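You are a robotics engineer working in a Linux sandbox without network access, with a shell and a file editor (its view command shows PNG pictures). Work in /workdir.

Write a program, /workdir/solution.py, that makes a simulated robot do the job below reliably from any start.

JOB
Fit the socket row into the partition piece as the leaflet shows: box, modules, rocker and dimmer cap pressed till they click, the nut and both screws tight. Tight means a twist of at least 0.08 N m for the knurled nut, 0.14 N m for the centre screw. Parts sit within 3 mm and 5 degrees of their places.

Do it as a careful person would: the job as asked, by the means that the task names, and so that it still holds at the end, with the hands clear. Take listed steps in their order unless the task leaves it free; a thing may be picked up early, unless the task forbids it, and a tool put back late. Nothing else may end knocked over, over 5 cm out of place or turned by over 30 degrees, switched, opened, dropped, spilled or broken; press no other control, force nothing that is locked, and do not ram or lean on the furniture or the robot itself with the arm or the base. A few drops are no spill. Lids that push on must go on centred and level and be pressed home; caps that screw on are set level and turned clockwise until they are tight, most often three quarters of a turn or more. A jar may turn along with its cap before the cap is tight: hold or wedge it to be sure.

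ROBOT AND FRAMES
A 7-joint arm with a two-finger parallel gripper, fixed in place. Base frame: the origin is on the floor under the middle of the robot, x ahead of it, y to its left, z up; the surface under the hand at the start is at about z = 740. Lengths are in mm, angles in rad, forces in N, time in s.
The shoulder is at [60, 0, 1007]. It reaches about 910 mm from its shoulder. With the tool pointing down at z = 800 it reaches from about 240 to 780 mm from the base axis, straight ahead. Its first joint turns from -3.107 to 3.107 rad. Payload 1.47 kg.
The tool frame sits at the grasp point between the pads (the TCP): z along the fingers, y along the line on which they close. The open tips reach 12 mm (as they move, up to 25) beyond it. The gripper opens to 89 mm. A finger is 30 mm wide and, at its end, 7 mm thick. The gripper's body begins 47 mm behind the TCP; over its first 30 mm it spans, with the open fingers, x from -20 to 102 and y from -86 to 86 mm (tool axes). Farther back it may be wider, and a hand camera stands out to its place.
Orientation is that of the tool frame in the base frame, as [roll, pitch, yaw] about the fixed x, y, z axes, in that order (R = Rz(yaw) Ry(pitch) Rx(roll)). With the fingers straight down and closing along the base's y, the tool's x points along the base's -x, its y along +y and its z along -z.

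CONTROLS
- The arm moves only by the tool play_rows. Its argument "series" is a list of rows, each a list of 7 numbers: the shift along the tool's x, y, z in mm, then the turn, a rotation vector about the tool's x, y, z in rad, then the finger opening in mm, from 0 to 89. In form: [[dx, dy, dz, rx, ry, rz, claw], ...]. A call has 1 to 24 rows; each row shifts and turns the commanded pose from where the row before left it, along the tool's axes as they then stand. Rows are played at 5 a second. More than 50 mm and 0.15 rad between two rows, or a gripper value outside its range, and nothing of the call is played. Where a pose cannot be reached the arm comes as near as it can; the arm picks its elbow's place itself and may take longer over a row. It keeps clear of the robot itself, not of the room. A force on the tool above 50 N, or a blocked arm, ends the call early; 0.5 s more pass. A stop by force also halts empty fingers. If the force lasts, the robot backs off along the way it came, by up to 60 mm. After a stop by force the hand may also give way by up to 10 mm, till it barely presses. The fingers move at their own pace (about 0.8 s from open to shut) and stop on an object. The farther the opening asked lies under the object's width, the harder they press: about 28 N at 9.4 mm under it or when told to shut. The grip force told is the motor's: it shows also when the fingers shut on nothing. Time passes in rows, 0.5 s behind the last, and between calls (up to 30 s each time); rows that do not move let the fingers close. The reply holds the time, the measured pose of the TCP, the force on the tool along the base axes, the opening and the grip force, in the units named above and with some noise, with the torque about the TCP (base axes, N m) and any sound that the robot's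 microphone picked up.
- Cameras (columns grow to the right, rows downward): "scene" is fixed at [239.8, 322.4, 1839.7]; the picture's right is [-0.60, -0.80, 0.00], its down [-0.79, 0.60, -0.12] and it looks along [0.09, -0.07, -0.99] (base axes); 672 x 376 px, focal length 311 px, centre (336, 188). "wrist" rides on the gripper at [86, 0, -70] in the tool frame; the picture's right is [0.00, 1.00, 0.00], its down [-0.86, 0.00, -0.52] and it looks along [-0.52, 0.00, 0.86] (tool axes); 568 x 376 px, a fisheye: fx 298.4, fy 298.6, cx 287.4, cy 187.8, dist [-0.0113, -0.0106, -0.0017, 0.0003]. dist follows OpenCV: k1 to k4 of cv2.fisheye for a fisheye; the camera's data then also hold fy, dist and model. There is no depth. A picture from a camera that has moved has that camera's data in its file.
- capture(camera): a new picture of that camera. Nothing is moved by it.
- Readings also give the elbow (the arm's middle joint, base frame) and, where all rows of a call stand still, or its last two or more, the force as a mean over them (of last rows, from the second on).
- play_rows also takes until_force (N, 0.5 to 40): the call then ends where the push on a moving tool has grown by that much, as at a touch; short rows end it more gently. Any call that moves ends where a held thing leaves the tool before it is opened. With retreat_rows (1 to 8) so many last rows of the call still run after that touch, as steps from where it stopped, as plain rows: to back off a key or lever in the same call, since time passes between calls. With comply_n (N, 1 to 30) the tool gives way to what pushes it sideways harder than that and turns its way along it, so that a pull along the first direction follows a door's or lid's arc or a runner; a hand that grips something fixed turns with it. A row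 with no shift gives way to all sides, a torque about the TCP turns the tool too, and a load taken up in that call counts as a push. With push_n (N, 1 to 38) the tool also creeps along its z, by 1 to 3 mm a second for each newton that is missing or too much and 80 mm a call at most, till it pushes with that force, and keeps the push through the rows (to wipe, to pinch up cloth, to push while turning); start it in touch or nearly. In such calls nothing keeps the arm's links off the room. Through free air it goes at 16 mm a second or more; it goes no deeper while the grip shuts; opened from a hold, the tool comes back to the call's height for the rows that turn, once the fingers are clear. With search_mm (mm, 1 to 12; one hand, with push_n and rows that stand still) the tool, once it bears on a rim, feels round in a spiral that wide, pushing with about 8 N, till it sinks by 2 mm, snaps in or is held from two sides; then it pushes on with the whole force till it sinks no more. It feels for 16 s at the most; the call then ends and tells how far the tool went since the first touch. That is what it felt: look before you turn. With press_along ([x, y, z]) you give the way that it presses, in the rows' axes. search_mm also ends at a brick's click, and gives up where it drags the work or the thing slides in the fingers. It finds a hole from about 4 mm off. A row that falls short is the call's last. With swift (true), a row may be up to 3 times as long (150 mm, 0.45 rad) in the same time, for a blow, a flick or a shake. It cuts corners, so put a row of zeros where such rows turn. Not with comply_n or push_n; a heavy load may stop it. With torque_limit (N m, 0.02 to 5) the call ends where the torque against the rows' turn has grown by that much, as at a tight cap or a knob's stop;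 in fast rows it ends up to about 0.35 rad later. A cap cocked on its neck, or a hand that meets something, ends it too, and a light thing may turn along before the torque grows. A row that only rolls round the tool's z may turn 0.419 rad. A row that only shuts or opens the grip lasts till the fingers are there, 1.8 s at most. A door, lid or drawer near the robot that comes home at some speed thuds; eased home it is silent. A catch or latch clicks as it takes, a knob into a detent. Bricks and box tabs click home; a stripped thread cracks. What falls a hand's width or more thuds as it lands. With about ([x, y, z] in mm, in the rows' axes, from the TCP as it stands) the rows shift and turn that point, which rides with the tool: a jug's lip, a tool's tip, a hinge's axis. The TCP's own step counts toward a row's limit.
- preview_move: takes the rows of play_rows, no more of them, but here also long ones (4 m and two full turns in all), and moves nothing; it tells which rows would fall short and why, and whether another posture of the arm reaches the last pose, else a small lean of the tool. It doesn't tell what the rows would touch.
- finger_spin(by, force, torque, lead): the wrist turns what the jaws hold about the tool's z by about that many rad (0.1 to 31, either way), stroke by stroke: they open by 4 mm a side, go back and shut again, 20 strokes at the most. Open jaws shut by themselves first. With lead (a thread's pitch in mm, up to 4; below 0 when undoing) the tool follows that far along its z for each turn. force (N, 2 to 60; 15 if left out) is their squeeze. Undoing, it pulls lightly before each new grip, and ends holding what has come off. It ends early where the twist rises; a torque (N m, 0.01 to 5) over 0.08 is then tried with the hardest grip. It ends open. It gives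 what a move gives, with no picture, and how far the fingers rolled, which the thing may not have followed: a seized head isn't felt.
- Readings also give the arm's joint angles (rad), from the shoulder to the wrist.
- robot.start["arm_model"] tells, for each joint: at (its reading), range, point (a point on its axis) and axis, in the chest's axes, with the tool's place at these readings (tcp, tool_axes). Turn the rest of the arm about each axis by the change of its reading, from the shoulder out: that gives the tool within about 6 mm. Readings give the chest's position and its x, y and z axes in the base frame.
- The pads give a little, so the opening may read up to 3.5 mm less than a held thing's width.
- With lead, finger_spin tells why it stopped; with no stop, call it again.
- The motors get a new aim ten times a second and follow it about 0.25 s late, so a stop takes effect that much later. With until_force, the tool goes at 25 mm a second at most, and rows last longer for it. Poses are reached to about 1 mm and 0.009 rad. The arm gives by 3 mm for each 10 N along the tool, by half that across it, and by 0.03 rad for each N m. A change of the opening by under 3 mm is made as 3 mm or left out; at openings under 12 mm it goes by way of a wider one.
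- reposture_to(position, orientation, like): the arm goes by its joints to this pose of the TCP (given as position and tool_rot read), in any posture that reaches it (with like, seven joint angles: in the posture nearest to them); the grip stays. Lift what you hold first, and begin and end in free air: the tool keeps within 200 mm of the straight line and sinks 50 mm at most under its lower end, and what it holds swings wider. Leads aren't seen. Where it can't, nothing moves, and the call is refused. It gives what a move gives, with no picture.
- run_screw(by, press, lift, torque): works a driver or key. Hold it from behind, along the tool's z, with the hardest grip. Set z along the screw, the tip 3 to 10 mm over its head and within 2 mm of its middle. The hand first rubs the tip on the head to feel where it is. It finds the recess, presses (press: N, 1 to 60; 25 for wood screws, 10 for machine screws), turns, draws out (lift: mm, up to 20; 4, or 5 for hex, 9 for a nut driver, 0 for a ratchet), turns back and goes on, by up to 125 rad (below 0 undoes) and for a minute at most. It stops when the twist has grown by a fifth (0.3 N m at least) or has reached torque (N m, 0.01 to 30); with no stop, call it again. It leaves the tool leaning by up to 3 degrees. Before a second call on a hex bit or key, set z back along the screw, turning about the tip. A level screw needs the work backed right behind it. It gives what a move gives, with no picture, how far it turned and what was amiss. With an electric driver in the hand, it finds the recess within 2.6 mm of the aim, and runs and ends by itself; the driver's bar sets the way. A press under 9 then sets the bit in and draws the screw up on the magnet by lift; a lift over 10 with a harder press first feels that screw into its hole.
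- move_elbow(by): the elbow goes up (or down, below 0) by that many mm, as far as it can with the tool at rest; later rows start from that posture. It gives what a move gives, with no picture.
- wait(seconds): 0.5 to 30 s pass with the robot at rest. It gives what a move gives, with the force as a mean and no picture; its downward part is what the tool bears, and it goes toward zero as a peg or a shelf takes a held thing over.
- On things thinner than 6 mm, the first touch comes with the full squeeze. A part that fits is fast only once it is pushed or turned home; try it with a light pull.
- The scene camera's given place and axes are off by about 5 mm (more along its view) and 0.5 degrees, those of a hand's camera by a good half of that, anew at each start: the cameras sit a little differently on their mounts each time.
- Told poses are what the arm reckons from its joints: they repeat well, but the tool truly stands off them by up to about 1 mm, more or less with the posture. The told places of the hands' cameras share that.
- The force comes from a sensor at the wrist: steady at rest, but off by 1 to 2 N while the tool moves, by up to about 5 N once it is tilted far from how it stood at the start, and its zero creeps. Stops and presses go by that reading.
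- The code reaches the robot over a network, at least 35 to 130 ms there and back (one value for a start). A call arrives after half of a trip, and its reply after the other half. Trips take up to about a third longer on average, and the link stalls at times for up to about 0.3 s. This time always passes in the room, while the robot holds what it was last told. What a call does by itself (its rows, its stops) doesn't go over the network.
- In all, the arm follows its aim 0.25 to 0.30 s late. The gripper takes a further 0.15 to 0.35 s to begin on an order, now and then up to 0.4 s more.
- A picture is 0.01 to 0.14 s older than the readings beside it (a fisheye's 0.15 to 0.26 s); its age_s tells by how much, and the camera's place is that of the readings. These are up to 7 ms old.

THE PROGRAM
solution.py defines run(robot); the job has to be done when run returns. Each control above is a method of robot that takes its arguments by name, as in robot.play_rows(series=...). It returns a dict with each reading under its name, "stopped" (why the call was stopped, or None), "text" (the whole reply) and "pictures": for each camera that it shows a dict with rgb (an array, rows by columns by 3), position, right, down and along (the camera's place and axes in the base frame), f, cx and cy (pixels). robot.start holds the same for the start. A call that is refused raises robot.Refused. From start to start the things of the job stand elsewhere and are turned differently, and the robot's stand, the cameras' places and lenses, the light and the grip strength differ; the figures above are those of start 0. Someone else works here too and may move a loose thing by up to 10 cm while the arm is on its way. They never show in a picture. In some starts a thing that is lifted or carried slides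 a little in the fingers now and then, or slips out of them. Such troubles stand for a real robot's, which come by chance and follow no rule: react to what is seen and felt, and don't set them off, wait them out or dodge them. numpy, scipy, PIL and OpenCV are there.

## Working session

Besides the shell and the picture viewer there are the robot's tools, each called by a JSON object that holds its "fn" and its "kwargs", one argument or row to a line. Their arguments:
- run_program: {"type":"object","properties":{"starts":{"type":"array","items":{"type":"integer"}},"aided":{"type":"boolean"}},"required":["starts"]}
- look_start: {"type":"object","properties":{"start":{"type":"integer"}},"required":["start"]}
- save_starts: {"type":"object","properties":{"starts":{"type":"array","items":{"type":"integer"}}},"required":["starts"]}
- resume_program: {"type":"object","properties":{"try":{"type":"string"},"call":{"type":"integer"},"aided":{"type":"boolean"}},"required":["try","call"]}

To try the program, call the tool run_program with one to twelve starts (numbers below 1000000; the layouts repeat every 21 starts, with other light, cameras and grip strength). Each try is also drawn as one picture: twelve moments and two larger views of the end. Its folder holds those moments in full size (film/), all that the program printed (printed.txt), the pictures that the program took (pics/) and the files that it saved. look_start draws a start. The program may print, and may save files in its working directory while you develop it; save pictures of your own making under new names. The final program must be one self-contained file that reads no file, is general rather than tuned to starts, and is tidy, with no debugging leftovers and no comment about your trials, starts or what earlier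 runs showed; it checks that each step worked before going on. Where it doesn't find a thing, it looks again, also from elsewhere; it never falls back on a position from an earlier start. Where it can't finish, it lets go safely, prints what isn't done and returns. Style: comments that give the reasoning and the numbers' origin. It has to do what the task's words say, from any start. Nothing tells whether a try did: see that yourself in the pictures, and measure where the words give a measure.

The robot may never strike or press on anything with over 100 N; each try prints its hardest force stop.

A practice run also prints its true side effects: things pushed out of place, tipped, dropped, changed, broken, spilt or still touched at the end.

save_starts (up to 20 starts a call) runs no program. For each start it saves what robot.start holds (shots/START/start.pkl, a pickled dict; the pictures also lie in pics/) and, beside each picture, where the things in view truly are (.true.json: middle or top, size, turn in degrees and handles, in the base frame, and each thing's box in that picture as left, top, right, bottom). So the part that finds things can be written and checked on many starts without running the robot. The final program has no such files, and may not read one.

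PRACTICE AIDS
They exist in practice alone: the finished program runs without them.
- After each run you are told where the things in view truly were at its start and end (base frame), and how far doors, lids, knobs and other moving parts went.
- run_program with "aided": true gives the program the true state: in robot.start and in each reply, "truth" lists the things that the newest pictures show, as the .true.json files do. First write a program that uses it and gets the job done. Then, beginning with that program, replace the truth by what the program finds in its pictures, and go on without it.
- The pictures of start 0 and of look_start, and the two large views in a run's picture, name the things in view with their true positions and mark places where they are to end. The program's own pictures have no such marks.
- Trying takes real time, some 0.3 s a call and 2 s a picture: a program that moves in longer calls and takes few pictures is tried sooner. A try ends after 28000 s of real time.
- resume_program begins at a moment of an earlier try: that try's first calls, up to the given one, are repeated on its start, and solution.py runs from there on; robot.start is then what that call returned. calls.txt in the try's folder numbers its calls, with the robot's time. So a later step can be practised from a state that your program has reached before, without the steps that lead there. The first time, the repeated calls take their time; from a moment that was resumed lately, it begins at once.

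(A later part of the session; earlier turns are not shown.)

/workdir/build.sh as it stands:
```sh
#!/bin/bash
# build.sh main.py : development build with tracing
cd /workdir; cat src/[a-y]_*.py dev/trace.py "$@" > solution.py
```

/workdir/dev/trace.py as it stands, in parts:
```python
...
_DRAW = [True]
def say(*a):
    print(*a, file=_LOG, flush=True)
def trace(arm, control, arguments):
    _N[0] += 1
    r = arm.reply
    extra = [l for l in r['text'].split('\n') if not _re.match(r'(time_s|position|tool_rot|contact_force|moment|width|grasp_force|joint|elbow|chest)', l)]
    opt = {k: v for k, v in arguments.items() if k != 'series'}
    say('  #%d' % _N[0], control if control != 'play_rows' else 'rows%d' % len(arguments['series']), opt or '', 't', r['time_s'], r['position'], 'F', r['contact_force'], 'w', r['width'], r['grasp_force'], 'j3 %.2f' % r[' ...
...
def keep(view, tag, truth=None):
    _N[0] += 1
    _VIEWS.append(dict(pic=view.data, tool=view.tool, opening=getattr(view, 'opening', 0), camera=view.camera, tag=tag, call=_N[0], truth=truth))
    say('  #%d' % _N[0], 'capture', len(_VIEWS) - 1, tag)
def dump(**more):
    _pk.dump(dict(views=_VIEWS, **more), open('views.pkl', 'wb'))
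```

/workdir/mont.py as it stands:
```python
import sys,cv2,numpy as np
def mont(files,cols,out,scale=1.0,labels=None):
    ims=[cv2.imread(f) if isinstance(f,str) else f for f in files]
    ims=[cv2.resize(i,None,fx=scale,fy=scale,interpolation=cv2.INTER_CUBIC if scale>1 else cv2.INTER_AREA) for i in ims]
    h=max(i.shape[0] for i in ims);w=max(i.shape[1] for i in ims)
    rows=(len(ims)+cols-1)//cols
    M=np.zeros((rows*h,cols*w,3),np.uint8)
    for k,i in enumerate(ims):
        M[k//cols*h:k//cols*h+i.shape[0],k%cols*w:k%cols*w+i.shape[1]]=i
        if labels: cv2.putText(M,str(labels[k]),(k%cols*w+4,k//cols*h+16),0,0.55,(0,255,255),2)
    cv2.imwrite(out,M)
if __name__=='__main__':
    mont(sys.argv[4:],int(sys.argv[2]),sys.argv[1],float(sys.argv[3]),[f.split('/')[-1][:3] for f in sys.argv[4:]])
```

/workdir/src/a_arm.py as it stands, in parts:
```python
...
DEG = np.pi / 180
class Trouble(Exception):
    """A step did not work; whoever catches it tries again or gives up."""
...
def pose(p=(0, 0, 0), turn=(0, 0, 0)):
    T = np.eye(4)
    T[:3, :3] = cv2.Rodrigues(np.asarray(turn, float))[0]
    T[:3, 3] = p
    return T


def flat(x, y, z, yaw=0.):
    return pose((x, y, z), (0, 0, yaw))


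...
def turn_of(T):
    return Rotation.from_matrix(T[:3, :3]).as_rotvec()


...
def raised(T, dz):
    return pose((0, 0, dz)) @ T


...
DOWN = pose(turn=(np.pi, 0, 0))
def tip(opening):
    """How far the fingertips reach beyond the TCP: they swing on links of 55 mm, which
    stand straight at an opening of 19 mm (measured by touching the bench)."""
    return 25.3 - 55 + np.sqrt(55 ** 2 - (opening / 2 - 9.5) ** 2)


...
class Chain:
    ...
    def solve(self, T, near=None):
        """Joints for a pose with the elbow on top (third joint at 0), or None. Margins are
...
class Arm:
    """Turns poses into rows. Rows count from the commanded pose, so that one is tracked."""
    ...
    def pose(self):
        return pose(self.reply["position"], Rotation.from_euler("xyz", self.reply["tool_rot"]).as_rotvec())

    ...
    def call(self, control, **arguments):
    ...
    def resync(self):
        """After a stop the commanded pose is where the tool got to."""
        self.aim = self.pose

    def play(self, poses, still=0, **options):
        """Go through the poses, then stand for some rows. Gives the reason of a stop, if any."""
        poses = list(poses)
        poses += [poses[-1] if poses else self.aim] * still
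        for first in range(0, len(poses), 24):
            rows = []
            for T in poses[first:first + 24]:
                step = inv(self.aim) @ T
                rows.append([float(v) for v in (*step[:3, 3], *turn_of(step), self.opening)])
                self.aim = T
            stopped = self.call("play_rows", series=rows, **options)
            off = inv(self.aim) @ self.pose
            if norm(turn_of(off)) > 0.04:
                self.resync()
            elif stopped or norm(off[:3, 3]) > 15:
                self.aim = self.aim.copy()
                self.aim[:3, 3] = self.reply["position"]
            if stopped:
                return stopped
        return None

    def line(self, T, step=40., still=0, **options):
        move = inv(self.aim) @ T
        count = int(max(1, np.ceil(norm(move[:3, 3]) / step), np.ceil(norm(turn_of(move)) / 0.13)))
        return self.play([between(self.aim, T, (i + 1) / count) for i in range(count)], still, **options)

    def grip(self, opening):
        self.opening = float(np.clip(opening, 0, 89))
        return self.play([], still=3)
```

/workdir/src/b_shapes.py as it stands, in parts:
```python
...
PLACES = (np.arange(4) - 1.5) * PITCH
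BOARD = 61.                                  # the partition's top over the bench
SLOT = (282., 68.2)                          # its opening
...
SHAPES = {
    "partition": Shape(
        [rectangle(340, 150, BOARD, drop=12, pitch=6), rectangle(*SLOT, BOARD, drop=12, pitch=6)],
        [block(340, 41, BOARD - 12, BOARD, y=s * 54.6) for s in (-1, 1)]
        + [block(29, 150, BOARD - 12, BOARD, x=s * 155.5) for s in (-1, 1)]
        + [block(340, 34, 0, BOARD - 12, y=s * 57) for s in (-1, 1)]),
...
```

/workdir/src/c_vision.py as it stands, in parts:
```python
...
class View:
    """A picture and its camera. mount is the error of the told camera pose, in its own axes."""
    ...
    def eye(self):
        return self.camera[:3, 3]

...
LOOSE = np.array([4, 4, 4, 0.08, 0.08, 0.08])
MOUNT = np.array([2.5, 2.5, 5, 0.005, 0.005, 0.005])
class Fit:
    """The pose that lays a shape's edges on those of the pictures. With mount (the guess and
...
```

View /workdir/runs/014_start10/pics/000_scene.png

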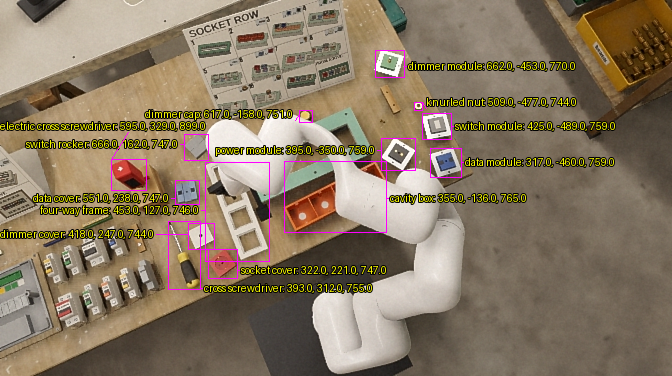

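```bash
cd /workdir && ls runs/012_start10 runs/012_start10/pics runs/010_start10 | head -80; cat dev/vis.py; cat dev/m1.py; python3 -c "
import pickle,numpy as np
np.set_printoptions(precision=2,suppress=True,linewidth=200)
for i in range(20):
    s=pickle.load(open(f'shots/{i}/start.pkl','rb'))
    print(i,s['position'],s['tool_rot'],s['joint angles'])
print(pickle.load(open('dev/part.pkl','rb')))
"
```

```text
runs/010_start10:
calls.txt
film
film.png
log.pkl
pics
printed.txt
solution.py

runs/012_start10:
calls.txt
film
film.png
log.pkl
pics
printed.txt
solution.py

runs/012_start10/pics:
000_scene.json
000_scene.png
000_wrist.json
000_wrist.png
008_wrist.json
008_wrist.png
013_wrist.json
013_wrist.png
018_wrist.json
018_wrist.png
023_wrist.json
023_wrist.png
028_wrist.json
028_wrist.png
033_wrist.json
033_wrist.png
038_wrist.json
038_wrist.png
043_wrist.json
043_wrist.png
047_wrist.json
047_wrist.png
053_wrist.json
053_wrist.png
058_wrist.json
058_wrist.png
063_wrist.json
063_wrist.png
068_wrist.json
068_wrist.png
072_wrist.json
072_wrist.png
075_wrist.json
075_wrist.png
080_wrist.json
080_wrist.png
085_wrist.json
085_wrist.png
090_wrist.json
090_wrist.png
095_wrist.json
095_wrist.png
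100_wrist.json
100_wrist.png
105_wrist.json
105_wrist.png
110_wrist.json
110_wrist.png
114_wrist.json
114_wrist.png
119_wrist.json
119_wrist.png
124_wrist.json
124_wrist.png
129_wrist.json
129_wrist.png
134_wrist.json
134_wrist.png
139_wrist.json
139_wrist.png
143_wrist.json
import numpy as np, cv2, pickle, glob, sys
sys.path.insert(0,'/workdir'); sys.path.insert(0,'/workdir/dev')
from base import *
def survey(s):
    f=[x for x in glob.glob('/workdir/runs/0*_start%d/log.pkl'%s) if x.split('/')[3][:3] in('009','010','011')][0]
    return pickle.load(open(f,'rb'))
def truth_of(L):
    D={};S=[]
    for e in L['log']:
        for t in e['truth']:
            if t['name']=='centre screw':
                if not any(np.allclose(t['centre'],u['centre'],atol=3) for u in S): S.append(t)
            else: D[t['name']]=t
    return D,S
class V:
    def __init__(s,pic,mount=np.zeros(6)):
        s.pic=pic; s.rgb=pic['rgb']
        s.C0=Rot.from_matrix(np.array([pic['right'],pic['down'],pic['along']]).T).as_matrix(); s.o0=np.array(pic['position'])
        s.set(mount)
    def set(s,m):
        s.o=s.o0+s.C0@m[:3]; s.C=s.C0@rotv(m[3:6])
    def proj(s,P):
        p=s.pic; X=(np.asarray(P)-s.o)@s.C
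        if 'dist' not in p: return X[...,:2]/X[...,2:]*p['f']+[p['cx'],p['cy']]
        r=np.hypot(X[...,0],X[...,1])+1e-9; t=np.arctan2(r,X[...,2]); k=p['dist']; t2=t*t
        d=t*(1+t2*(k[0]+t2*(k[1]+t2*(k[2]+t2*k[3]))))/r
        return np.stack([p['f']*d*X[...,0]+p['cx'],p['fy']*d*X[...,1]+p['cy']],-1)
    def ray(s,uv):
        p=s.pic; uv=np.asarray(uv,float); x=(uv[...,0]-p['cx'])/p['f']; y=(uv[...,1]-p['cy'])/p['fy']
        d=np.hypot(x,y)+1e-12; t=d.copy(); k=p['dist']
        for i in range(6): t2=t*t; t=d/(1+t2*(k[0]+t2*(k[1]+t2*(k[2]+t2*k[3]))))
        return np.stack([x/d*np.sin(t),y/d*np.sin(t),np.cos(t)],-1)@s.C.T
    def warp(s,P,img=None):
        uv=s.proj(P).astype(np.float32)
        return cv2.remap(s.rgb if img is None else img,uv[...,0],uv[...,1],cv2.INTER_CUBIC),uv
from scipy.optimize import least_squares
def seg(a,b,n):
    a,b=np.array(a,float),np.array(b,float); t=(np.arange(n)[:,None]+0.5)/n*0.9+0.05
    return np.c_[a+(b-a)*t,np.tile((b-a)/np.linalg.norm(b-a),(n,1))]
def rect(l,w,z,cx=0,cy=0,n=12,m=None):
    c=[(cx+i*l/2,cy+j*w/2,z) for i,j in((-1,-1),(1,-1),(1,1),(-1,1))]
    return np.vstack([seg(c[i],c[(i+1)%4],n if i%2==0 or m is None else m) for i in range(4)])
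def circ(d,z,cx=0,cy=0,n=24):
    a=np.arange(n)*2*np.pi/n
    return np.c_[cx+d/2*np.cos(a),cy+d/2*np.sin(a),np.full(n,z),-np.sin(a),np.cos(a),np.zeros(n)]
def place(E,x,y,z,yaw):
    R=rotv([0,0,yaw]); return np.c_[E[:,:3]@R.T+[x,y,z],E[:,3:]@R.T]
def find_edges(v,E,reach):
    if not hasattr(v,'f32'): v.f32=cv2.GaussianBlur(v.rgb.astype(np.float32),(0,0),0.6)
    uv=v.proj(E[:,:3]); t=v.proj(E[:,:3]+E[:,3:])-uv; t/=np.linalg.norm(t,axis=1)[:,None]+1e-9
    n=t[:,::-1]*[1,-1]; s=np.arange(-reach-1,reach+1.01,0.25); prof=0
    for k in(-1,0,1):
        q=(uv[:,None]+s[None,:,None]*n[:,None]+k*t[:,None]).astype(np.float32)
        prof=prof+cv2.remap(v.f32,q[...,0],q[...,1],cv2.INTER_CUBIC)/3
    g=np.linalg.norm(prof[:,4:]-prof[:,:-4],axis=2); s=s[2:-2]
    peak=(g[:,1:-1]>=g[:,:-2])&(g[:,1:-1]>g[:,2:])
    k=np.argmax(peak*np.minimum(g[:,1:-1],40+0.1*g[:,1:-1])*np.exp(-0.5*(s[1:-1]/reach)**2),1)+1; i=np.arange(len(k))
    a,b,c=g[i,k-1],g[i,k],g[i,k+1]
    off=s[k]+0.25*np.clip(0.5*(a-c)/np.minimum(a-2*b+c,-1e-6),-1,1)
    h,w=v.rgb.shape[:2]
    ok=peak[i,k-1]&(b>6)&(uv[:,0]>8)&(uv[:,0]<w-8)&(uv[:,1]>8)&(uv[:,1]<h-8)&~((uv[:,1]>235)&(np.abs(np.abs(uv[:,0]-287)-160)<70))
    return uv+off[:,None]*n,n,ok
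def fit(Vs,model,x0,mount=None,reaches=(8,5,3,2,1.5),prior=None):
    x=np.array(x0,float); n=len(x)
    if mount is not None: x=np.r_[x,mount]
    def setm(x):
        if mount is not None:
            for v in Vs: v.set(x[n:]*[1,1,1,.001,.001,.001])
    for reach in reaches:
        setm(x); E=model(x[:n]); F=[find_edges(v,E,reach) for v in Vs]
        def res(x):
            setm(x); E=model(x[:n])
            r=[((v.proj(E[ok,:3])-q[ok])*nn[ok]).sum(1) for v,(q,nn,ok) in zip(Vs,F)]
            return np.concatenate(r+[x[n:]/8,(x[:n]-x0)*1e-3])
        r=least_squares(res,x,loss='cauchy',f_scale=reach/5); x=r.x
    setm(x)
    return x,np.median(np.abs(r.fun)),len(r.fun)
def ortho(v,c,yaw,size,res=1.):
    u,w=np.meshgrid(np.arange(-size[0]/2,size[0]/2,res)+res/2,-(np.arange(-size[1]/2,size[1]/2,res)+res/2))
    P=np.stack([u,w,0*u],-1)@rotv([0,0,yaw]).T+c
    return v.warp(P)
from vis import *
np.set_printoptions(precision=2,suppress=True,linewidth=200)
out={}
for s in range(20):
    L=survey(s); Vs=[V(e['pic']) for e in L['log'] if e['cam']=='wrist']; D,S=truth_of(L)
    best=None
    acc=0
    for v in Vs[1:3]+Vs[5:7]:
        im,uv=ortho(v,L['o']+[0,0,62],L['b']-np.pi/2,(700,400),1.)
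        im=im.astype(float); g=(im[...,1]>1.1*im[...,0])&(im[...,1]>1.03*im[...,2])&(im[...,1]<1.35*im[...,2])&(im[...,1]>70)
        acc=acc+g
    n,lab,st,_=cv2.connectedComponentsWithStats((acc>=2).astype(np.uint8)); k=1+st[1:,4].argmax()
    (cx,cy),(w,h),a=cv2.minAreaRect(np.argwhere(lab==k)[:,::-1].astype(np.float32))
    if w<h: w,h,a=h,w,a+90
    yaw=L['b']-np.pi/2+wrap(-np.radians(a),np.pi); c=L['o']+rotv([0,0,L['b']-np.pi/2])@[cx-350,200-cy,0]
    model=lambda x: place(np.vstack([rect(x[4],x[5],0,n=50,m=20),rect(x[6],x[7],0,n=40,m=10)]),*x[:3],x[3]/100)
    x,e,n=fit(Vs,model,[c[0],c[1],802,yaw*100,350,140,284,69],np.zeros(6))
    out[s]=x
    print(s,x,round(e,2),n,round(np.degrees(x[3]/100-L['b'])+90,1))
    R=rotv([0,0,-x[3]/100])
    for t in list(D.values())+S:
        p=R@(np.array(t['centre'])-x[:3])
        if abs(p[0])<185 and abs(p[1])<85: print('      ',t['name'],p[:2].round(),round(wrap(t['yaw']-np.degrees(x[3]/100),360)))
pickle.dump(out,open('part.pkl','wb'))
0 [217.2, 316.0, 1001.7] [-3.141, 0.0, -3.141] [1.131, -0.419, -0.019, 2.347, -0.009, 1.213, -2.025]
1 [416.8, 333.7, 1031.3] [-3.142, 0.0, 3.141] [0.723, 0.033, 0.031, 1.817, -0.002, 1.292, -2.389]
2 [391.4, 285.8, 1080.0] [-3.142, 0.0, 3.141] [0.705, -0.14, 0.007, 1.869, 0.0, 1.412, -2.429]
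3 [431.6, 314.4, 1034.7] [3.142, 0.0, -3.142] [0.667, 0.026, 0.037, 1.817, -0.002, 1.3, -2.438]
4 [105.3, 470.1, 1007.4] [3.141, 0.0, -3.141] [1.456, -0.014, 0.019, 1.939, 0.0, 1.216, -1.667]
5 [399.4, 355.2, 1077.6] [-3.141, 0.0, -3.14] [0.784, 0.044, 0.024, 1.674, -0.002, 1.426, -2.334]
6 [449.4, -110.7, 1008.8] [-3.141, 0.002, 3.142] [-0.742, -0.267, 0.419, 2.173, 0.115, 1.215, 2.765]
7 [415.2, -312.4, 1048.5] [-3.14, 0.002, 3.142] [-0.709, -0.024, -0.012, 1.836, -0.002, 1.328, 2.421]
8 [433.5, -84.8, 1097.8] [-3.141, 0.002, -3.14] [-1.646, -0.759, 0.934, 1.944, 0.592, 1.688, 2.349]
9 [414.2, -30.0, 1067.1] [3.141, 0.0, 3.142] [1.267, -0.866, -0.878, 2.112, -0.628, 1.655, -2.597]
10 [389.8, 48.2, 1081.9] [3.142, 0.0, 3.142] [1.412, -0.869, -0.787, 2.129, -0.576, 1.686, -2.379]
11 [401.3, 166.2, 1074.8] [3.142, 0.0, 3.14] [1.253, -0.44, -0.635, 2.063, -0.257, 1.443, -2.443]
12 [370.0, 150.4, 1043.3] [-3.138, 0.0, -3.14] [1.086, -0.534, -0.496, 2.251, -0.253, 1.379, -2.443]
13 [433.3, 311.9, 1043.8] [3.141, 0.0, 3.142] [0.658, 0.023, 0.038, 1.792, -0.002, 1.325, -2.445]
14 [412.4, -209.6, 1038.6] [-3.141, 0.0, -3.14] [-0.698, -0.236, 0.145, 2.08, 0.035, 1.295, 2.574]
15 [284.3, 432.8, 1084.1] [3.142, 0.0, 3.142] [1.082, 0.031, 0.01, 1.669, 0.0, 1.442, -2.049]
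16 [401.6, 341.8, 1081.2] [-3.142, 0.0, -3.141] [0.778, 0.016, 0.007, 1.695, 0.0, 1.431, -2.356]
17 [390.5, 31.0, 1075.7] [-3.14, 0.0, -3.142] [1.304, -0.843, -0.773, 2.155, -0.552, 1.649, -2.461]
18 [242.2, -444.5, 1020.7] [-3.139, 0.0, -3.14] [-1.159, 0.007, -0.024, 1.88, 0.0, 1.255, 1.957]
19 [306.9, 419.0, 1106.1] [-3.142, 0.0, 3.141] [1.009, 0.037, 0.031, 1.599, 0.0, 1.504, -2.103]
{0: array([498.09, 344.6 , 801.01, -78.53, 340.59, 150.71, 281.59,  67.96,   1.75,  -1.58,  -3.91,  -0.17,  -0.49,   0.44]), 1: array([ 494.63,  -10.1 ,  800.76, -157.17,  340.03,  150.27,  282.  ,   68.48,   -0.04,   -1.75,   -1.56,   -1.88,    1.65,    1.75]), 2: array([ 495.97,  -10.62,  801.55, -157.12,  340.31,  150.44,  282.51,   68.12,   -1.21,   -0.42,    0.44,    1.02,   -1.45,   -0.04]), 3: array([393.06, 377.46, 801.4 , -78.58, 340.2 , 150.15, 282.04,  68.32,   0.78,   0.77,   1.44,   1.25,  -0.92,   2.92]), 4: array([498.71, 343.87, 801.7 , -78.57, 340.42, 150.41, 282.42,  68.09,  -0.44,   4.73,   4.96,   3.04,   0.69,   0.49]), 5: array([427.73, 342.71, 800.72, -78.59, 341.13, 150.88, 282.07,  67.81,  -0.46,  -0.47,  -0.75,   0.2 ,   0.45,  -0.59]), 6: array([ 495.33,   39.35,  801.87, -157.05,  340.41,  150.38,  282.92,   68.13,    0.5 ,   -1.84,   -4.36,   -3.72,   -2.18,    0.01]), 7: array([ 495.35,  -57.61,  801.24, -157.31,  345.12,  150.39,  279.49,   68.16,   -0.18,    1.3 ,    1.89,    0.36,   -2.57,   -0.99]), 8: array([ 378.04, -322.29,  801.38, -235.68,  339.86,  150.26,  281.9 ,   68.26,    4.53,    4.75,   -5.47,    2.33,   -3.49,    4.74]), 9: array([ 494.59,  -60.14,  801.26, -157.1 ,  340.15,  150.17,  282.3 ,   68.35,    0.68,   -1.59,    6.57,    0.46,    2.2 ,   -0.16]), 10: array([ 494.49, -111.24,  800.88, -157.12,  339.94,  150.3 ,  282.1 ,   68.17,    0.19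,    1.69,    1.65,    0.37,   -2.63,   -3.07]), 11: array([425.07, 344.97, 801.42, -78.59, 346.6 , 150.34, 275.97,  68.16,   1.2 ,   0.87,  -2.39,  -6.14,   0.56,   1.  ]), 12: array([427.87, 344.17, 799.33, -78.56, 340.88, 150.58, 281.82,  68.08,   0.11,   3.48,   6.54,   1.92,   2.66,   2.73]), 13: array([462.19, 380.11, 800.52, -78.44, 340.13, 150.2 , 282.44,  68.36,   2.06,  -5.07,  -0.54,  -4.33,   3.38,  -1.48]), 14: array([ 496.28,  -60.51,  801.46, -157.05,  340.31,  150.53,  281.35,   67.64,    1.4 ,    0.36,   -0.58,    0.62,   -1.33,    2.2 ]), 15: array([534.28, 307.98, 801.24, -78.61, 340.34, 150.32, 281.97,  68.11,   1.07,   0.47,  -0.72,   1.65,  -4.53,  -5.63]), 16: array([ 495.94,   -9.34,  801.44, -157.11,  340.51,  150.35,  281.88,   68.14,    1.17,    1.51,    3.22,   -1.5 ,    2.09,    2.59]), 17: array([426.62, 342.43, 801.31, -78.52, 340.27, 150.55, 281.61,  67.91,   2.19,  -1.5 ,  -4.29,  -0.34,  -4.52,  -3.5 ]), 18: array([ 344.25, -356.54,  801.75, -235.54,  340.67,  150.39,  282.83,   67.85,   -0.87,    0.81,    6.96,   -1.37,   -4.57,    0.26]), 19: array([499.73, 342.58, 800.24, -78.56, 341.02, 150.39, 281.5 ,  68.2 ,   1.48,   1.32,  -2.31,   2.52,   1.28,  -1.06])}
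```

```bash
cd /workdir && python3 - <<'E'
s=open('src/a_arm.py').read()
s=s.replace('''            stopped = self.call("play_rows", series=rows, **options)
''','''            stopped = self.call("play_rows", series=rows, **options)
            if "out of reach" in self.reply["text"]:
                self.resync()
                raise Trouble("the arm fell short of a pose")
''')
s+='''
    def swing(self, T, joints):
        """Go to a pose by the joints, which also brings the elbow back on top."""
        self.call("reposture_to", position=[float(v) for v in T[:3, 3]], like=[float(v) for v in joints],
                  orientation=[float(v) for v in Rotation.from_matrix(T[:3, :3]).as_euler("xyz")])
        self.aim = T
'''
open('src/a_arm.py','w').write(s)
E
cat > dev/t1.py <<'E'
def run(robot):
    arm=Arm(robot); T={t['name']:t for t in robot.start['truth']}
    def snap(tag):
        r=robot.capture(camera='wrist'); v=View(r['pictures']['wrist'],arm.pose,arm.width); v.opening=arm.width; keep(v,tag,r['truth']); return v
    def go(X):
        q=arm.chain.solve(X); arm.swing(X,q); say('want',q,'got',arm.joints,X[:3,3]); arm.play([],2)
    c=flat(495,-110,740,-np.pi/2)
    go(raised(c,270)@flat(0,0,0,np.pi/2)@DOWN)
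    for y in (-130,-45,45,130):
        go(raised(c,190)@flat(0,0,0,(90+y)*DEG)@DOWN); snap('roll')
    for x in (-110,110):
        go(raised(c,190)@flat(x,0,0,np.pi/2)@DOWN); snap('shift')
    go(raised(c,190)@flat(0,-55,0,np.pi/2)@DOWN); arm.grip(20)
    for y,z in ((-55,BOARD),(55,BOARD),(0,0)):
        X=raised(c,z+tip(20))@flat(0,y,0,np.pi/2)@DOWN
        arm.line(raised(X,80-z)); arm.line(raised(X,5)); arm.line(raised(X,-5),step=1,until_force=3); say('touch',arm.pose[2,3]-tip(20)); arm.line(raised(X,80-z))
    go(raised(c,270)@flat(0,0,0,np.pi/2)@DOWN)
    dump()
E
./build.sh dev/t1.py
```

```text
(no output)
```

{"fn": "run_program", "kwargs": {
  "starts": [10],
  "aided": true
}}

```text
start 10: the program ran to its end; ended at 48 s after 37 calls; force stops 0; side effects: none; picture: runs/015_start10/film.png
truly, at the start (base frame, mm): four-way frame middle [453.0, 127.0, 746.0], turned -2.0 degrees; socket cover middle [322.0, 221.0, 747.0], turned 102.0 degrees; data cover middle [551.0, 238.0, 747.0], turned -102.0 degrees; dimmer cover middle [418.0, 247.0, 744.0], turned -87.0 degrees; cavity box middle [355.0, -136.0, 765.0], turned -87.0 degrees; power module middle [395.0, -350.0, 759.0], turned 32.0 degrees; data module middle [317.0, -460.0, 759.0], turned -98.0 degrees; switch module middle [425.0, -489.0, 759.0], turned -104.0 degrees; dimmer module middle [662.0, -453.0, 770.0], turned -43.0 degrees; switch rocker middle [666.0, 162.0, 747.0], turned 110.0 degrees; knurled nut middle [509.0, -477.0, 744.0], turned 117.0 degrees; dimmer cap middle [617.0, -158.0, 751.0], turned 140.0 degrees; centre screw middle [272.0, -234.0, 744.0], turned 106.0 degrees; electric cross screwdriver middle [595.0, 329.0, 899.0], turned 0.0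 degrees; way bar (green end pushed in: it drives in; red: o middle [595.0, 324.0, 848.0], slid to 5.0 (shut -5.0, open 5.0); cross screwdriver middle [393.0, 312.0, 755.0], turned 1.0 degrees
truly, at the end (base frame, mm): four-way frame middle [453.0, 127.0, 746.0], turned -2.0 degrees; socket cover middle [322.0, 221.0, 747.0], turned 102.0 degrees; data cover middle [551.0, 238.0, 747.0], turned -102.0 degrees; dimmer cover middle [418.0, 247.0, 744.0], turned -87.0 degrees; cavity box middle [355.0, -136.0, 765.0], turned -87.0 degrees; power module middle [395.0, -350.0, 759.0], turned 32.0 degrees; data module middle [317.0, -460.0, 759.0], turned -98.0 degrees; switch module middle [425.0, -489.0, 759.0], turned -104.0 degrees; dimmer module middle [662.0, -453.0, 770.0], turned -43.0 degrees; switch rocker middle [666.0, 162.0, 747.0], turned 110.0 degrees; knurled nut middle [509.0, -477.0, 744.0], turned 117.0 degrees; dimmer cap middle [617.0, -158.0, 751.0], turned 140.0 degrees; centre screw middle [511.0, -360.0, 744.0], turned -137.0 degrees; socket row leaflet middle [785.0, -146.0, 873.0], turned -95.0 degrees
truly, parts that move: way bar (green end pushed in: it drives in; red: o slides from -5 (shut) to 5 (open) mm: 5 at the start, 5 to 5 on the way, 5 at the end; electric cross screwdriver shaft turns from 0 (shut) to 360 (open) degrees: -0 at the start, -0 to -0 on the way, -0 at the end
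```

```bash
cd /workdir && cat runs/015*/trace.txt | cut -c1-330; cat > dev/lib.py <<'E'
import sys,glob,pickle,os
os.chdir('/workdir')
for _f in sorted(glob.glob('/workdir/src/[a-y]_*.py'))+['/workdir/dev/trace.py']: exec(compile(open(_f).read(),_f,'exec'))
_DRAW[0]=False
sys.path.insert(0,'/workdir')
from mont import mont
def load(run):
    D=pickle.load(open(glob.glob('/workdir/runs/%s*/views.pkl'%run)[0],'rb'))
    out=[]
    for e in D['views']:
        v=View(e['pic'],e['tool'],e['opening']); v.camera=e['camera']; v.tag=e['tag']; v.truth=e['truth']; v.opening=e['opening']; v.call=e['call']; out.append(v)
    return out,D
E
cat > dev/c1.py <<'E'
from lib import *
Vs,D=load('015')
for sel in (Vs,Vs[:4],Vs[1:3],[Vs[0],Vs[2]]):
    f=Fit(SHAPES['partition'],flat(495,-110,740,-np.pi/2),sel,np.array([15,15,5,.005,.005,.1]),10,mount=(np.eye(4),MOUNT))
    print(f.pose[:3,3],turn_of(f.pose)/DEG,f.mount[:3,3],turn_of(f.mount)/DEG,f.share,f.miss)
for v in Vs:
    g=Fit(SHAPES['partition'],f.pose,[v],LOOSE,3); print(g.pose[:3,3],turn_of(g.pose)/DEG,g.share,g.miss)
E
cd dev && time python3 c1.py
```

```text
  #1 reposture_to {'position': [495.0, -110.0, 1010.0], 'like': [-0.24793495012442895, -0.09461712105494789, 0.0, 2.0216902706712396, -7.62655718104939e-05, 1.2143738829786281, -0.2477403375202183], 'orientation': [3.141592653589793, 0.0, 0.0]} t 3.2 [495.2, -109.9, 1009.6] F [-0.1, 0.1, 0.0] w 88.9 0.0 j3 -0.06 
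want [-0.25 -0.09  0.    2.02 -0.    1.21 -0.25] got [-0.18 -0.09 -0.06  2.02 -0.01  1.22 -0.24] [ 495. -110. 1010.]
  #2 rows2  t 4.2 [495.2, -109.5, 1010.0] F [-0.1, 0.0, 0.2] w 88.9 0.1 j3 -0.06 mean force: [-0.04, 0.14, 0.04]
  #3 reposture_to {'position': [495.0, -110.0, 930.0], 'like': [-0.24757269268693324, -0.027856665377722568, 0.0, 2.183652720412289, -9.235736438571736e-05, 0.9856538169757207, 2.021551038077961], 'orientation': [-3.141592653589793, 0.0, -2.2689280275926285]} t 7.5 [495.0, -109.9, 930.0] F [0.1, 0.0, 0.1] w 88.9 0.0 j3 -0.01 
want [-0.25 -0.03  0.    2.18 -0.    0.99  2.02] got [-0.24 -0.03 -0.01  2.19  0.    0.98  2.02] [ 495. -110.  930.]
  #4 rows2  t 8.6 [495.1, -110.0, 930.1] F [0.0, 0.0, 0.0] w 88.9 0.0 j3 -0.01 mean force: [-0.03, 0.07, 0.07]
  #5 capture 0 roll
  #6 reposture_to {'position': [495.0, -110.0, 930.0], 'like': [-0.24779217537375453, -0.028079123920066347, 0.0, 2.1839051489179737, -9.229666759017765e-05, 0.9856239461727094, 0.5378016466605193], 'orientation': [3.141592653589793, 0.0, -0.7853981633974483]} t 11.1 [495.1, -109.8, 930.0] F [-0.2, -0.1, 0.1] w 88.9 0.0 j3 -0.04
want [-0.25 -0.03  0.    2.18 -0.    0.99  0.54] got [-0.21 -0.03 -0.04  2.18  0.    0.99  0.54] [ 495. -110.  930.]
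  #7 rows2  t 12.1 [495.1, -109.8, 930.0] F [-0.2, -0.2, 0.0] w 88.9 0.1 j3 -0.04 mean force: [-0.21, -0.1, 0.04]
  #8 capture 1 roll
  #9 reposture_to {'position': [495.0, -110.0, 930.0], 'like': [-0.24796349918429728, -0.027758274851705858, 0.0, 2.183541011797077, -9.248018032148528e-05, 0.985667301734409, -1.0331658763542624], 'orientation': [3.141592653589793, 0.0, 0.7853981633974483]} t 14.8 [495.0, -109.9, 930.0] F [-0.1, 0.0, -0.1] w 88.9 0.1 j3 -0.06 
want [-0.25 -0.03  0.    2.18 -0.    0.99 -1.03] got [-0.19 -0.03 -0.06  2.18 -0.    0.99 -1.03] [ 495. -110.  930.]
  #10 rows2  t 15.8 [495.0, -109.9, 930.0] F [0.0, 0.1, 0.0] w 88.9 0.0 j3 -0.06 mean force: [-0.07, 0.12, -0.01]
  #11 capture 2 roll
  #12 reposture_to {'position': [495.0, -110.0, 930.0], 'like': [-0.24775831722424654, -0.027509146359882258, 0.0, 2.183258242250808, -9.255614542945212e-05, 0.9857008491797028, -2.516490503435347], 'orientation': [3.141592653589793, 0.0, 2.2689280275926285]} t 18.3 [494.8, -110.2, 929.9] F [0.1, 0.0, 0.0] w 88.9 0.1 j3 -0.08 
want [-0.25 -0.03  0.    2.18 -0.    0.99 -2.52] got [-0.16 -0.03 -0.08  2.18 -0.    0.99 -2.51] [ 495. -110.  930.]
  #13 rows2  t 19.3 [494.8, -110.2, 929.9] F [0.0, 0.1, 0.0] w 88.9 0.0 j3 -0.08 mean force: [0.01, 0.06, -0.09]
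  #14 capture 3 roll
  #15 reposture_to {'position': [495.0, 0.0, 930.0], 'like': [-0.00020823681233013837, -0.07224327615474552, 0.0, 2.2331488357792795, -8.75988955014271e-05, 0.9805399086668056, -1.8352993962356123e-05], 'orientation': [3.141592653589793, 0.0, 0.0]} t 23.0 [495.3, 0.0, 930.2] F [0.0, 0.1, 0.0] w 88.9 0.1 j3 0.09 
want [-0.   -0.07  0.    2.23 -0.    0.98 -0.  ] got [-0.09 -0.07  0.09  2.23  0.01  0.98 -0.  ] [495.   0. 930.]
  #16 rows2  t 24.0 [495.2, -0.2, 929.8] F [-0.1, 0.0, 0.0] w 88.9 0.1 j3 0.09 mean force: [-0.06, -0.08, -0.04]
  #17 capture 4 shift
  #18 reposture_to {'position': [495.0, -220.0, 930.0], 'like': [-0.4684958316830067, 0.095227880939681, 0.0, 2.0379049947115364, -0.00010608482581225518, 1.00819567675057, -0.468284103347119], 'orientation': [3.141592653589793, 0.0, 0.0]} t 25.6 [494.8, -220.6, 929.8] F [-0.1, 0.2, -0.2] w 88.9 0.0 j3 -0.15 
want [-0.47  0.1   0.    2.04 -0.    1.01 -0.47] got [-0.32  0.1  -0.15  2.03  0.02  1.01 -0.48] [ 495. -220.  930.]
  #19 rows2  t 26.6 [494.9, -220.1, 930.0] F [-0.2, -0.2, -0.1] w 88.9 0.1 j3 -0.15 mean force: [-0.14, 0.0, -0.1]
  #20 capture 5 shift
  #21 reposture_to {'position': [440.0, -110.0, 930.0], 'like': [-0.28202418931982837, -0.2029142229487373, 0.0, 2.368494301898202, -7.417388278605833e-05, 0.9758405646130779, -0.2818517138631216], 'orientation': [3.141592653589793, 0.0, 0.0]} t 28.0 [439.9, -109.6, 930.2] F [-0.1, 0.0, -0.1] w 88.9 0.0 j3 -0.05 
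want [-0.28 -0.2   0.    2.37 -0.    0.98 -0.28] got [-0.23 -0.2  -0.05  2.37 -0.01  0.98 -0.27] [ 440. -110.  930.]
  #22 rows2  t 29.0 [439.9, -110.1, 929.7] F [-0.1, -0.2, -0.2] w 88.9 0.0 j3 -0.06 mean force: [-0.06, -0.12, -0.1]
  #23 rows3  t 31.0 [439.9, -110.1, 929.7] F [-0.1, -0.2, -0.1] w 19.6 0.0 j3 -0.06 mean force: [-0.05, -0.12, -0.08]
  #24 rows3  t 32.2 [440.5, -110.1, 845.7] F [-0.3, -0.1, 0.1] w 19.6 0.0 j3 -0.06 
  #25 rows1  t 33.1 [440.3, -110.0, 831.9] F [-0.1, 0.0, 0.1] w 19.6 0.0 j3 -0.06 
  #26 rows10 {'until_force': 3} t 34.8 [440.3, -109.9, 827.6] F [-0.3, -0.1, 0.4] w 19.6 0.1 j3 -0.06 stopped in row 6: the force on the tool changed by as much as was asked; the commanded pose now lies on the row's line, as far along as the tool got
touch 802.3022727742318
  #27 rows1  t 35.6 [439.6, -109.6, 845.0] F [-0.4, -0.1, -0.4] w 19.6 0.1 j3 -0.06 
  #28 rows3  t 37.0 [550.3, -109.9, 845.2] F [-0.2, 0.1, -0.1] w 19.6 0.0 j3 -0.04 
  #29 rows1  t 37.8 [549.5, -109.9, 830.9] F [-0.1, 0.0, -0.1] w 19.6 0.0 j3 -0.04 
  #30 rows10 {'until_force': 3} t 39.7 [550.0, -110.1, 827.6] F [-0.2, 0.1, 0.5] w 19.6 0.0 j3 -0.04 stopped in row 7: the force on the tool changed by as much as was asked; the commanded pose now lies on the row's line, as far along as the tool got
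touch 802.3022727742318
  #31 rows1  t 40.5 [549.6, -110.1, 844.8] F [-0.1, -0.1, -0.2] w 19.6 0.1 j3 -0.04 
  #32 rows2  t 41.5 [494.6, -110.0, 845.3] F [-0.1, 0.0, -0.2] w 19.6 0.0 j3 -0.05 
  #33 rows2  t 42.5 [494.8, -110.2, 770.2] F [-0.1, 0.0, 0.3] w 19.6 0.0 j3 -0.04 
  #34 rows10 {'until_force': 3} t 44.7 [494.8, -110.3, 765.1] F [0.1, -0.1, 0.0] w 19.6 0.1 j3 -0.04 stopped in row 8: the force on the tool changed by as much as was asked; the commanded pose now lies on the row's line, as far along as the tool got
touch 739.8022727742318
  #35 rows3  t 45.9 [494.7, -109.5, 845.5] F [0.1, -0.4, -0.3] w 19.6 0.0 j3 -0.05 
  #36 reposture_to {'position': [495.0, -110.0, 1010.0], 'like': [-0.24793495012442895, -0.09461712105494789, 0.0, 2.0216902706712396, -7.62655718104939e-05, 1.2143738829786281, -0.2477403375202183], 'orientation': [3.141592653589793, 0.0, 0.0]} t 47.2 [495.1, -109.7, 1009.9] F [0.2, 0.2, 0.1] w 19.6 0.0 j3 -0.05 
want [-0.25 -0.09  0.    2.02 -0.    1.21 -0.25] got [-0.19 -0.1  -0.05  2.02 -0.01  1.21 -0.24] [ 495. -110. 1010.]
  #37 rows2  t 48.3 [495.2, -109.7, 1010.0] F [-0.1, 0.0, -0.1] w 19.6 0.1 j3 -0.05 mean force: [-0.18, 0.05, -0.09]
[ 494.23 -111.11  739.37] [ -0.29   0.16 -90.15] [0.41 0.92 2.34] [-0.07 -0.24 -0.11] 0.9700078926598263 0.16456352571422844
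[ 494.26 -111.22  739.52] [ -0.25   0.13 -90.16] [0.04 1.02 2.13] [-0.06 -0.16 -0.1 ] 0.9528301886792453 0.17325782596198008
[ 494.4  -111.27  739.85] [ -0.31  -0.03 -90.12] [-0.4   0.88  1.97] [-0.11 -0.06 -0.03] 0.9786666666666667 0.1602298669247593
[ 494.19 -111.16  739.92] [ -0.32   0.2  -90.16] [-0.02  0.79  1.82] [-0.14 -0.17 -0.1 ] 0.9594594594594594 0.1749605413740633
[ 494.14 -111.16  739.91] [ -0.38   0.25 -90.17] 0.9562841530054644 0.17512553523887428
[ 494.36 -111.22  739.8 ] [ -0.35  -0.03 -90.11] 0.9947089947089947 0.15656363188190903
[ 494.24 -111.13  740.01] [ -0.33   0.17 -90.14] 0.9625668449197861 0.1657670375415558
[ 494.18 -111.29  739.65] [ -0.26   0.17 -90.17] 0.9402173913043478 0.16688081864766224
[ 494.38 -111.14  739.68] [ -0.16   0.21 -90.15] 0.9922178988326849 0.12523532206122837
[ 494.45 -110.97  739.54] [ -0.26  -0.1  -90.1 ] 0.9774436090225563 0.10727335012752831
real	0m0.896s
user	0m1.039s
sys	0m0.052s
```

```bash
cd /workdir && sed -i 's/^BOARD = 61\.  /BOARD = 62.5 /; s/BOARD - 12/BOARD - 12.5/g' src/b_shapes.py && cat > dev/c2.py <<'E'
from lib import *
Vs,D=load('015')
f=Fit(SHAPES['partition'],flat(495,-110,739.8,-np.pi/2),Vs,np.array([15,15,.01,.005,.005,.1]),10,mount=(np.eye(4),MOUNT))
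print(f.pose[:3,3],turn_of(f.pose)/DEG,f.mount[:3,3],turn_of(f.mount)/DEG,f.share,f.miss)
pickle.dump(f.mount,open('dev/mount10.pkl','wb'))
L=pickle.load(open('runs/012_start10/log.pkl','rb'))
log=L['log'] if isinstance(L,dict) else L
print([(i,e['tag']) for i,e in enumerate(log)])
ims=[e['pic']['rgb'] for e in log]
print(open('mont.py').read())
E
cd dev && python3 c2.py
```

```text
[ 494.23 -111.12  739.8 ] [ -0.29   0.15 -90.15] [0.4  1.95 0.71] [-0.06 -0.24 -0.11] 0.9680255795363709 0.16457464311225922
[(0, 'socket cover'), (1, 'socket cover'), (2, 'socket cover'), (3, 'dimmer cover'), (4, 'dimmer cover'), (5, 'dimmer cover'), (6, 'data cover'), (7, 'data cover'), (8, 'data cover'), (9, 'switch rocker'), (10, 'switch rocker'), (11, 'switch rocker'), (12, 'dimmer module'), (13, 'dimmer module'), (14, 'dimmer module'), (15, 'knurled nut'), (16, 'knurled nut'), (17, 'knurled nut'), (18, 'cavity box'), (19, 'cavity box'), (20, 'cavity box'), (21, 'power module'), (22, 'power module'), (23, 'power module'), (24, 'four-way frame'), (25, 'four-way frame'), (26, 'four-way frame'), (27, 'holder'), (28, 'holder'), (29, 'holder'), (30, 'driver'), (31, 'driver'), (32, 'driver')]
import sys,cv2,numpy as np
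def mont(files,cols,out,scale=1.0,labels=None):
    ims=[cv2.imread(f) if isinstance(f,str) else f for f in files]
    ims=[cv2.resize(i,None,fx=scale,fy=scale,interpolation=cv2.INTER_CUBIC if scale>1 else cv2.INTER_AREA) for i in ims]
    h=max(i.shape[0] for i in ims);w=max(i.shape[1] for i in ims)
    rows=(len(ims)+cols-1)//cols
    M=np.zeros((rows*h,cols*w,3),np.uint8)
    for k,i in enumerate(ims):
        M[k//cols*h:k//cols*h+i.shape[0],k%cols*w:k%cols*w+i.shape[1]]=i
        if labels: cv2.putText(M,str(labels[k]),(k%cols*w+4,k//cols*h+16),0,0.55,(0,255,255),2)
    cv2.imwrite(out,M)
if __name__=='__main__':
    mont(sys.argv[4:],int(sys.argv[2]),sys.argv[1],float(sys.argv[3]),[f.split('/')[-1][:3] for f in sys.argv[4:]])
```

```bash
cd /workdir && cat > dev/c3.py <<'E'
from lib import *
L=pickle.load(open('runs/012_start10/log.pkl','rb')); log=L['log'] if isinstance(L,dict) else L
mont([log[i]['pic']['rgb'][...,::-1] for i in (1,4,7,10,13,16,19,22,25,28,30,31)],3,'v/a.png',1.0)
E
cd dev && python3 c3.py
```

```text
(no output)
```

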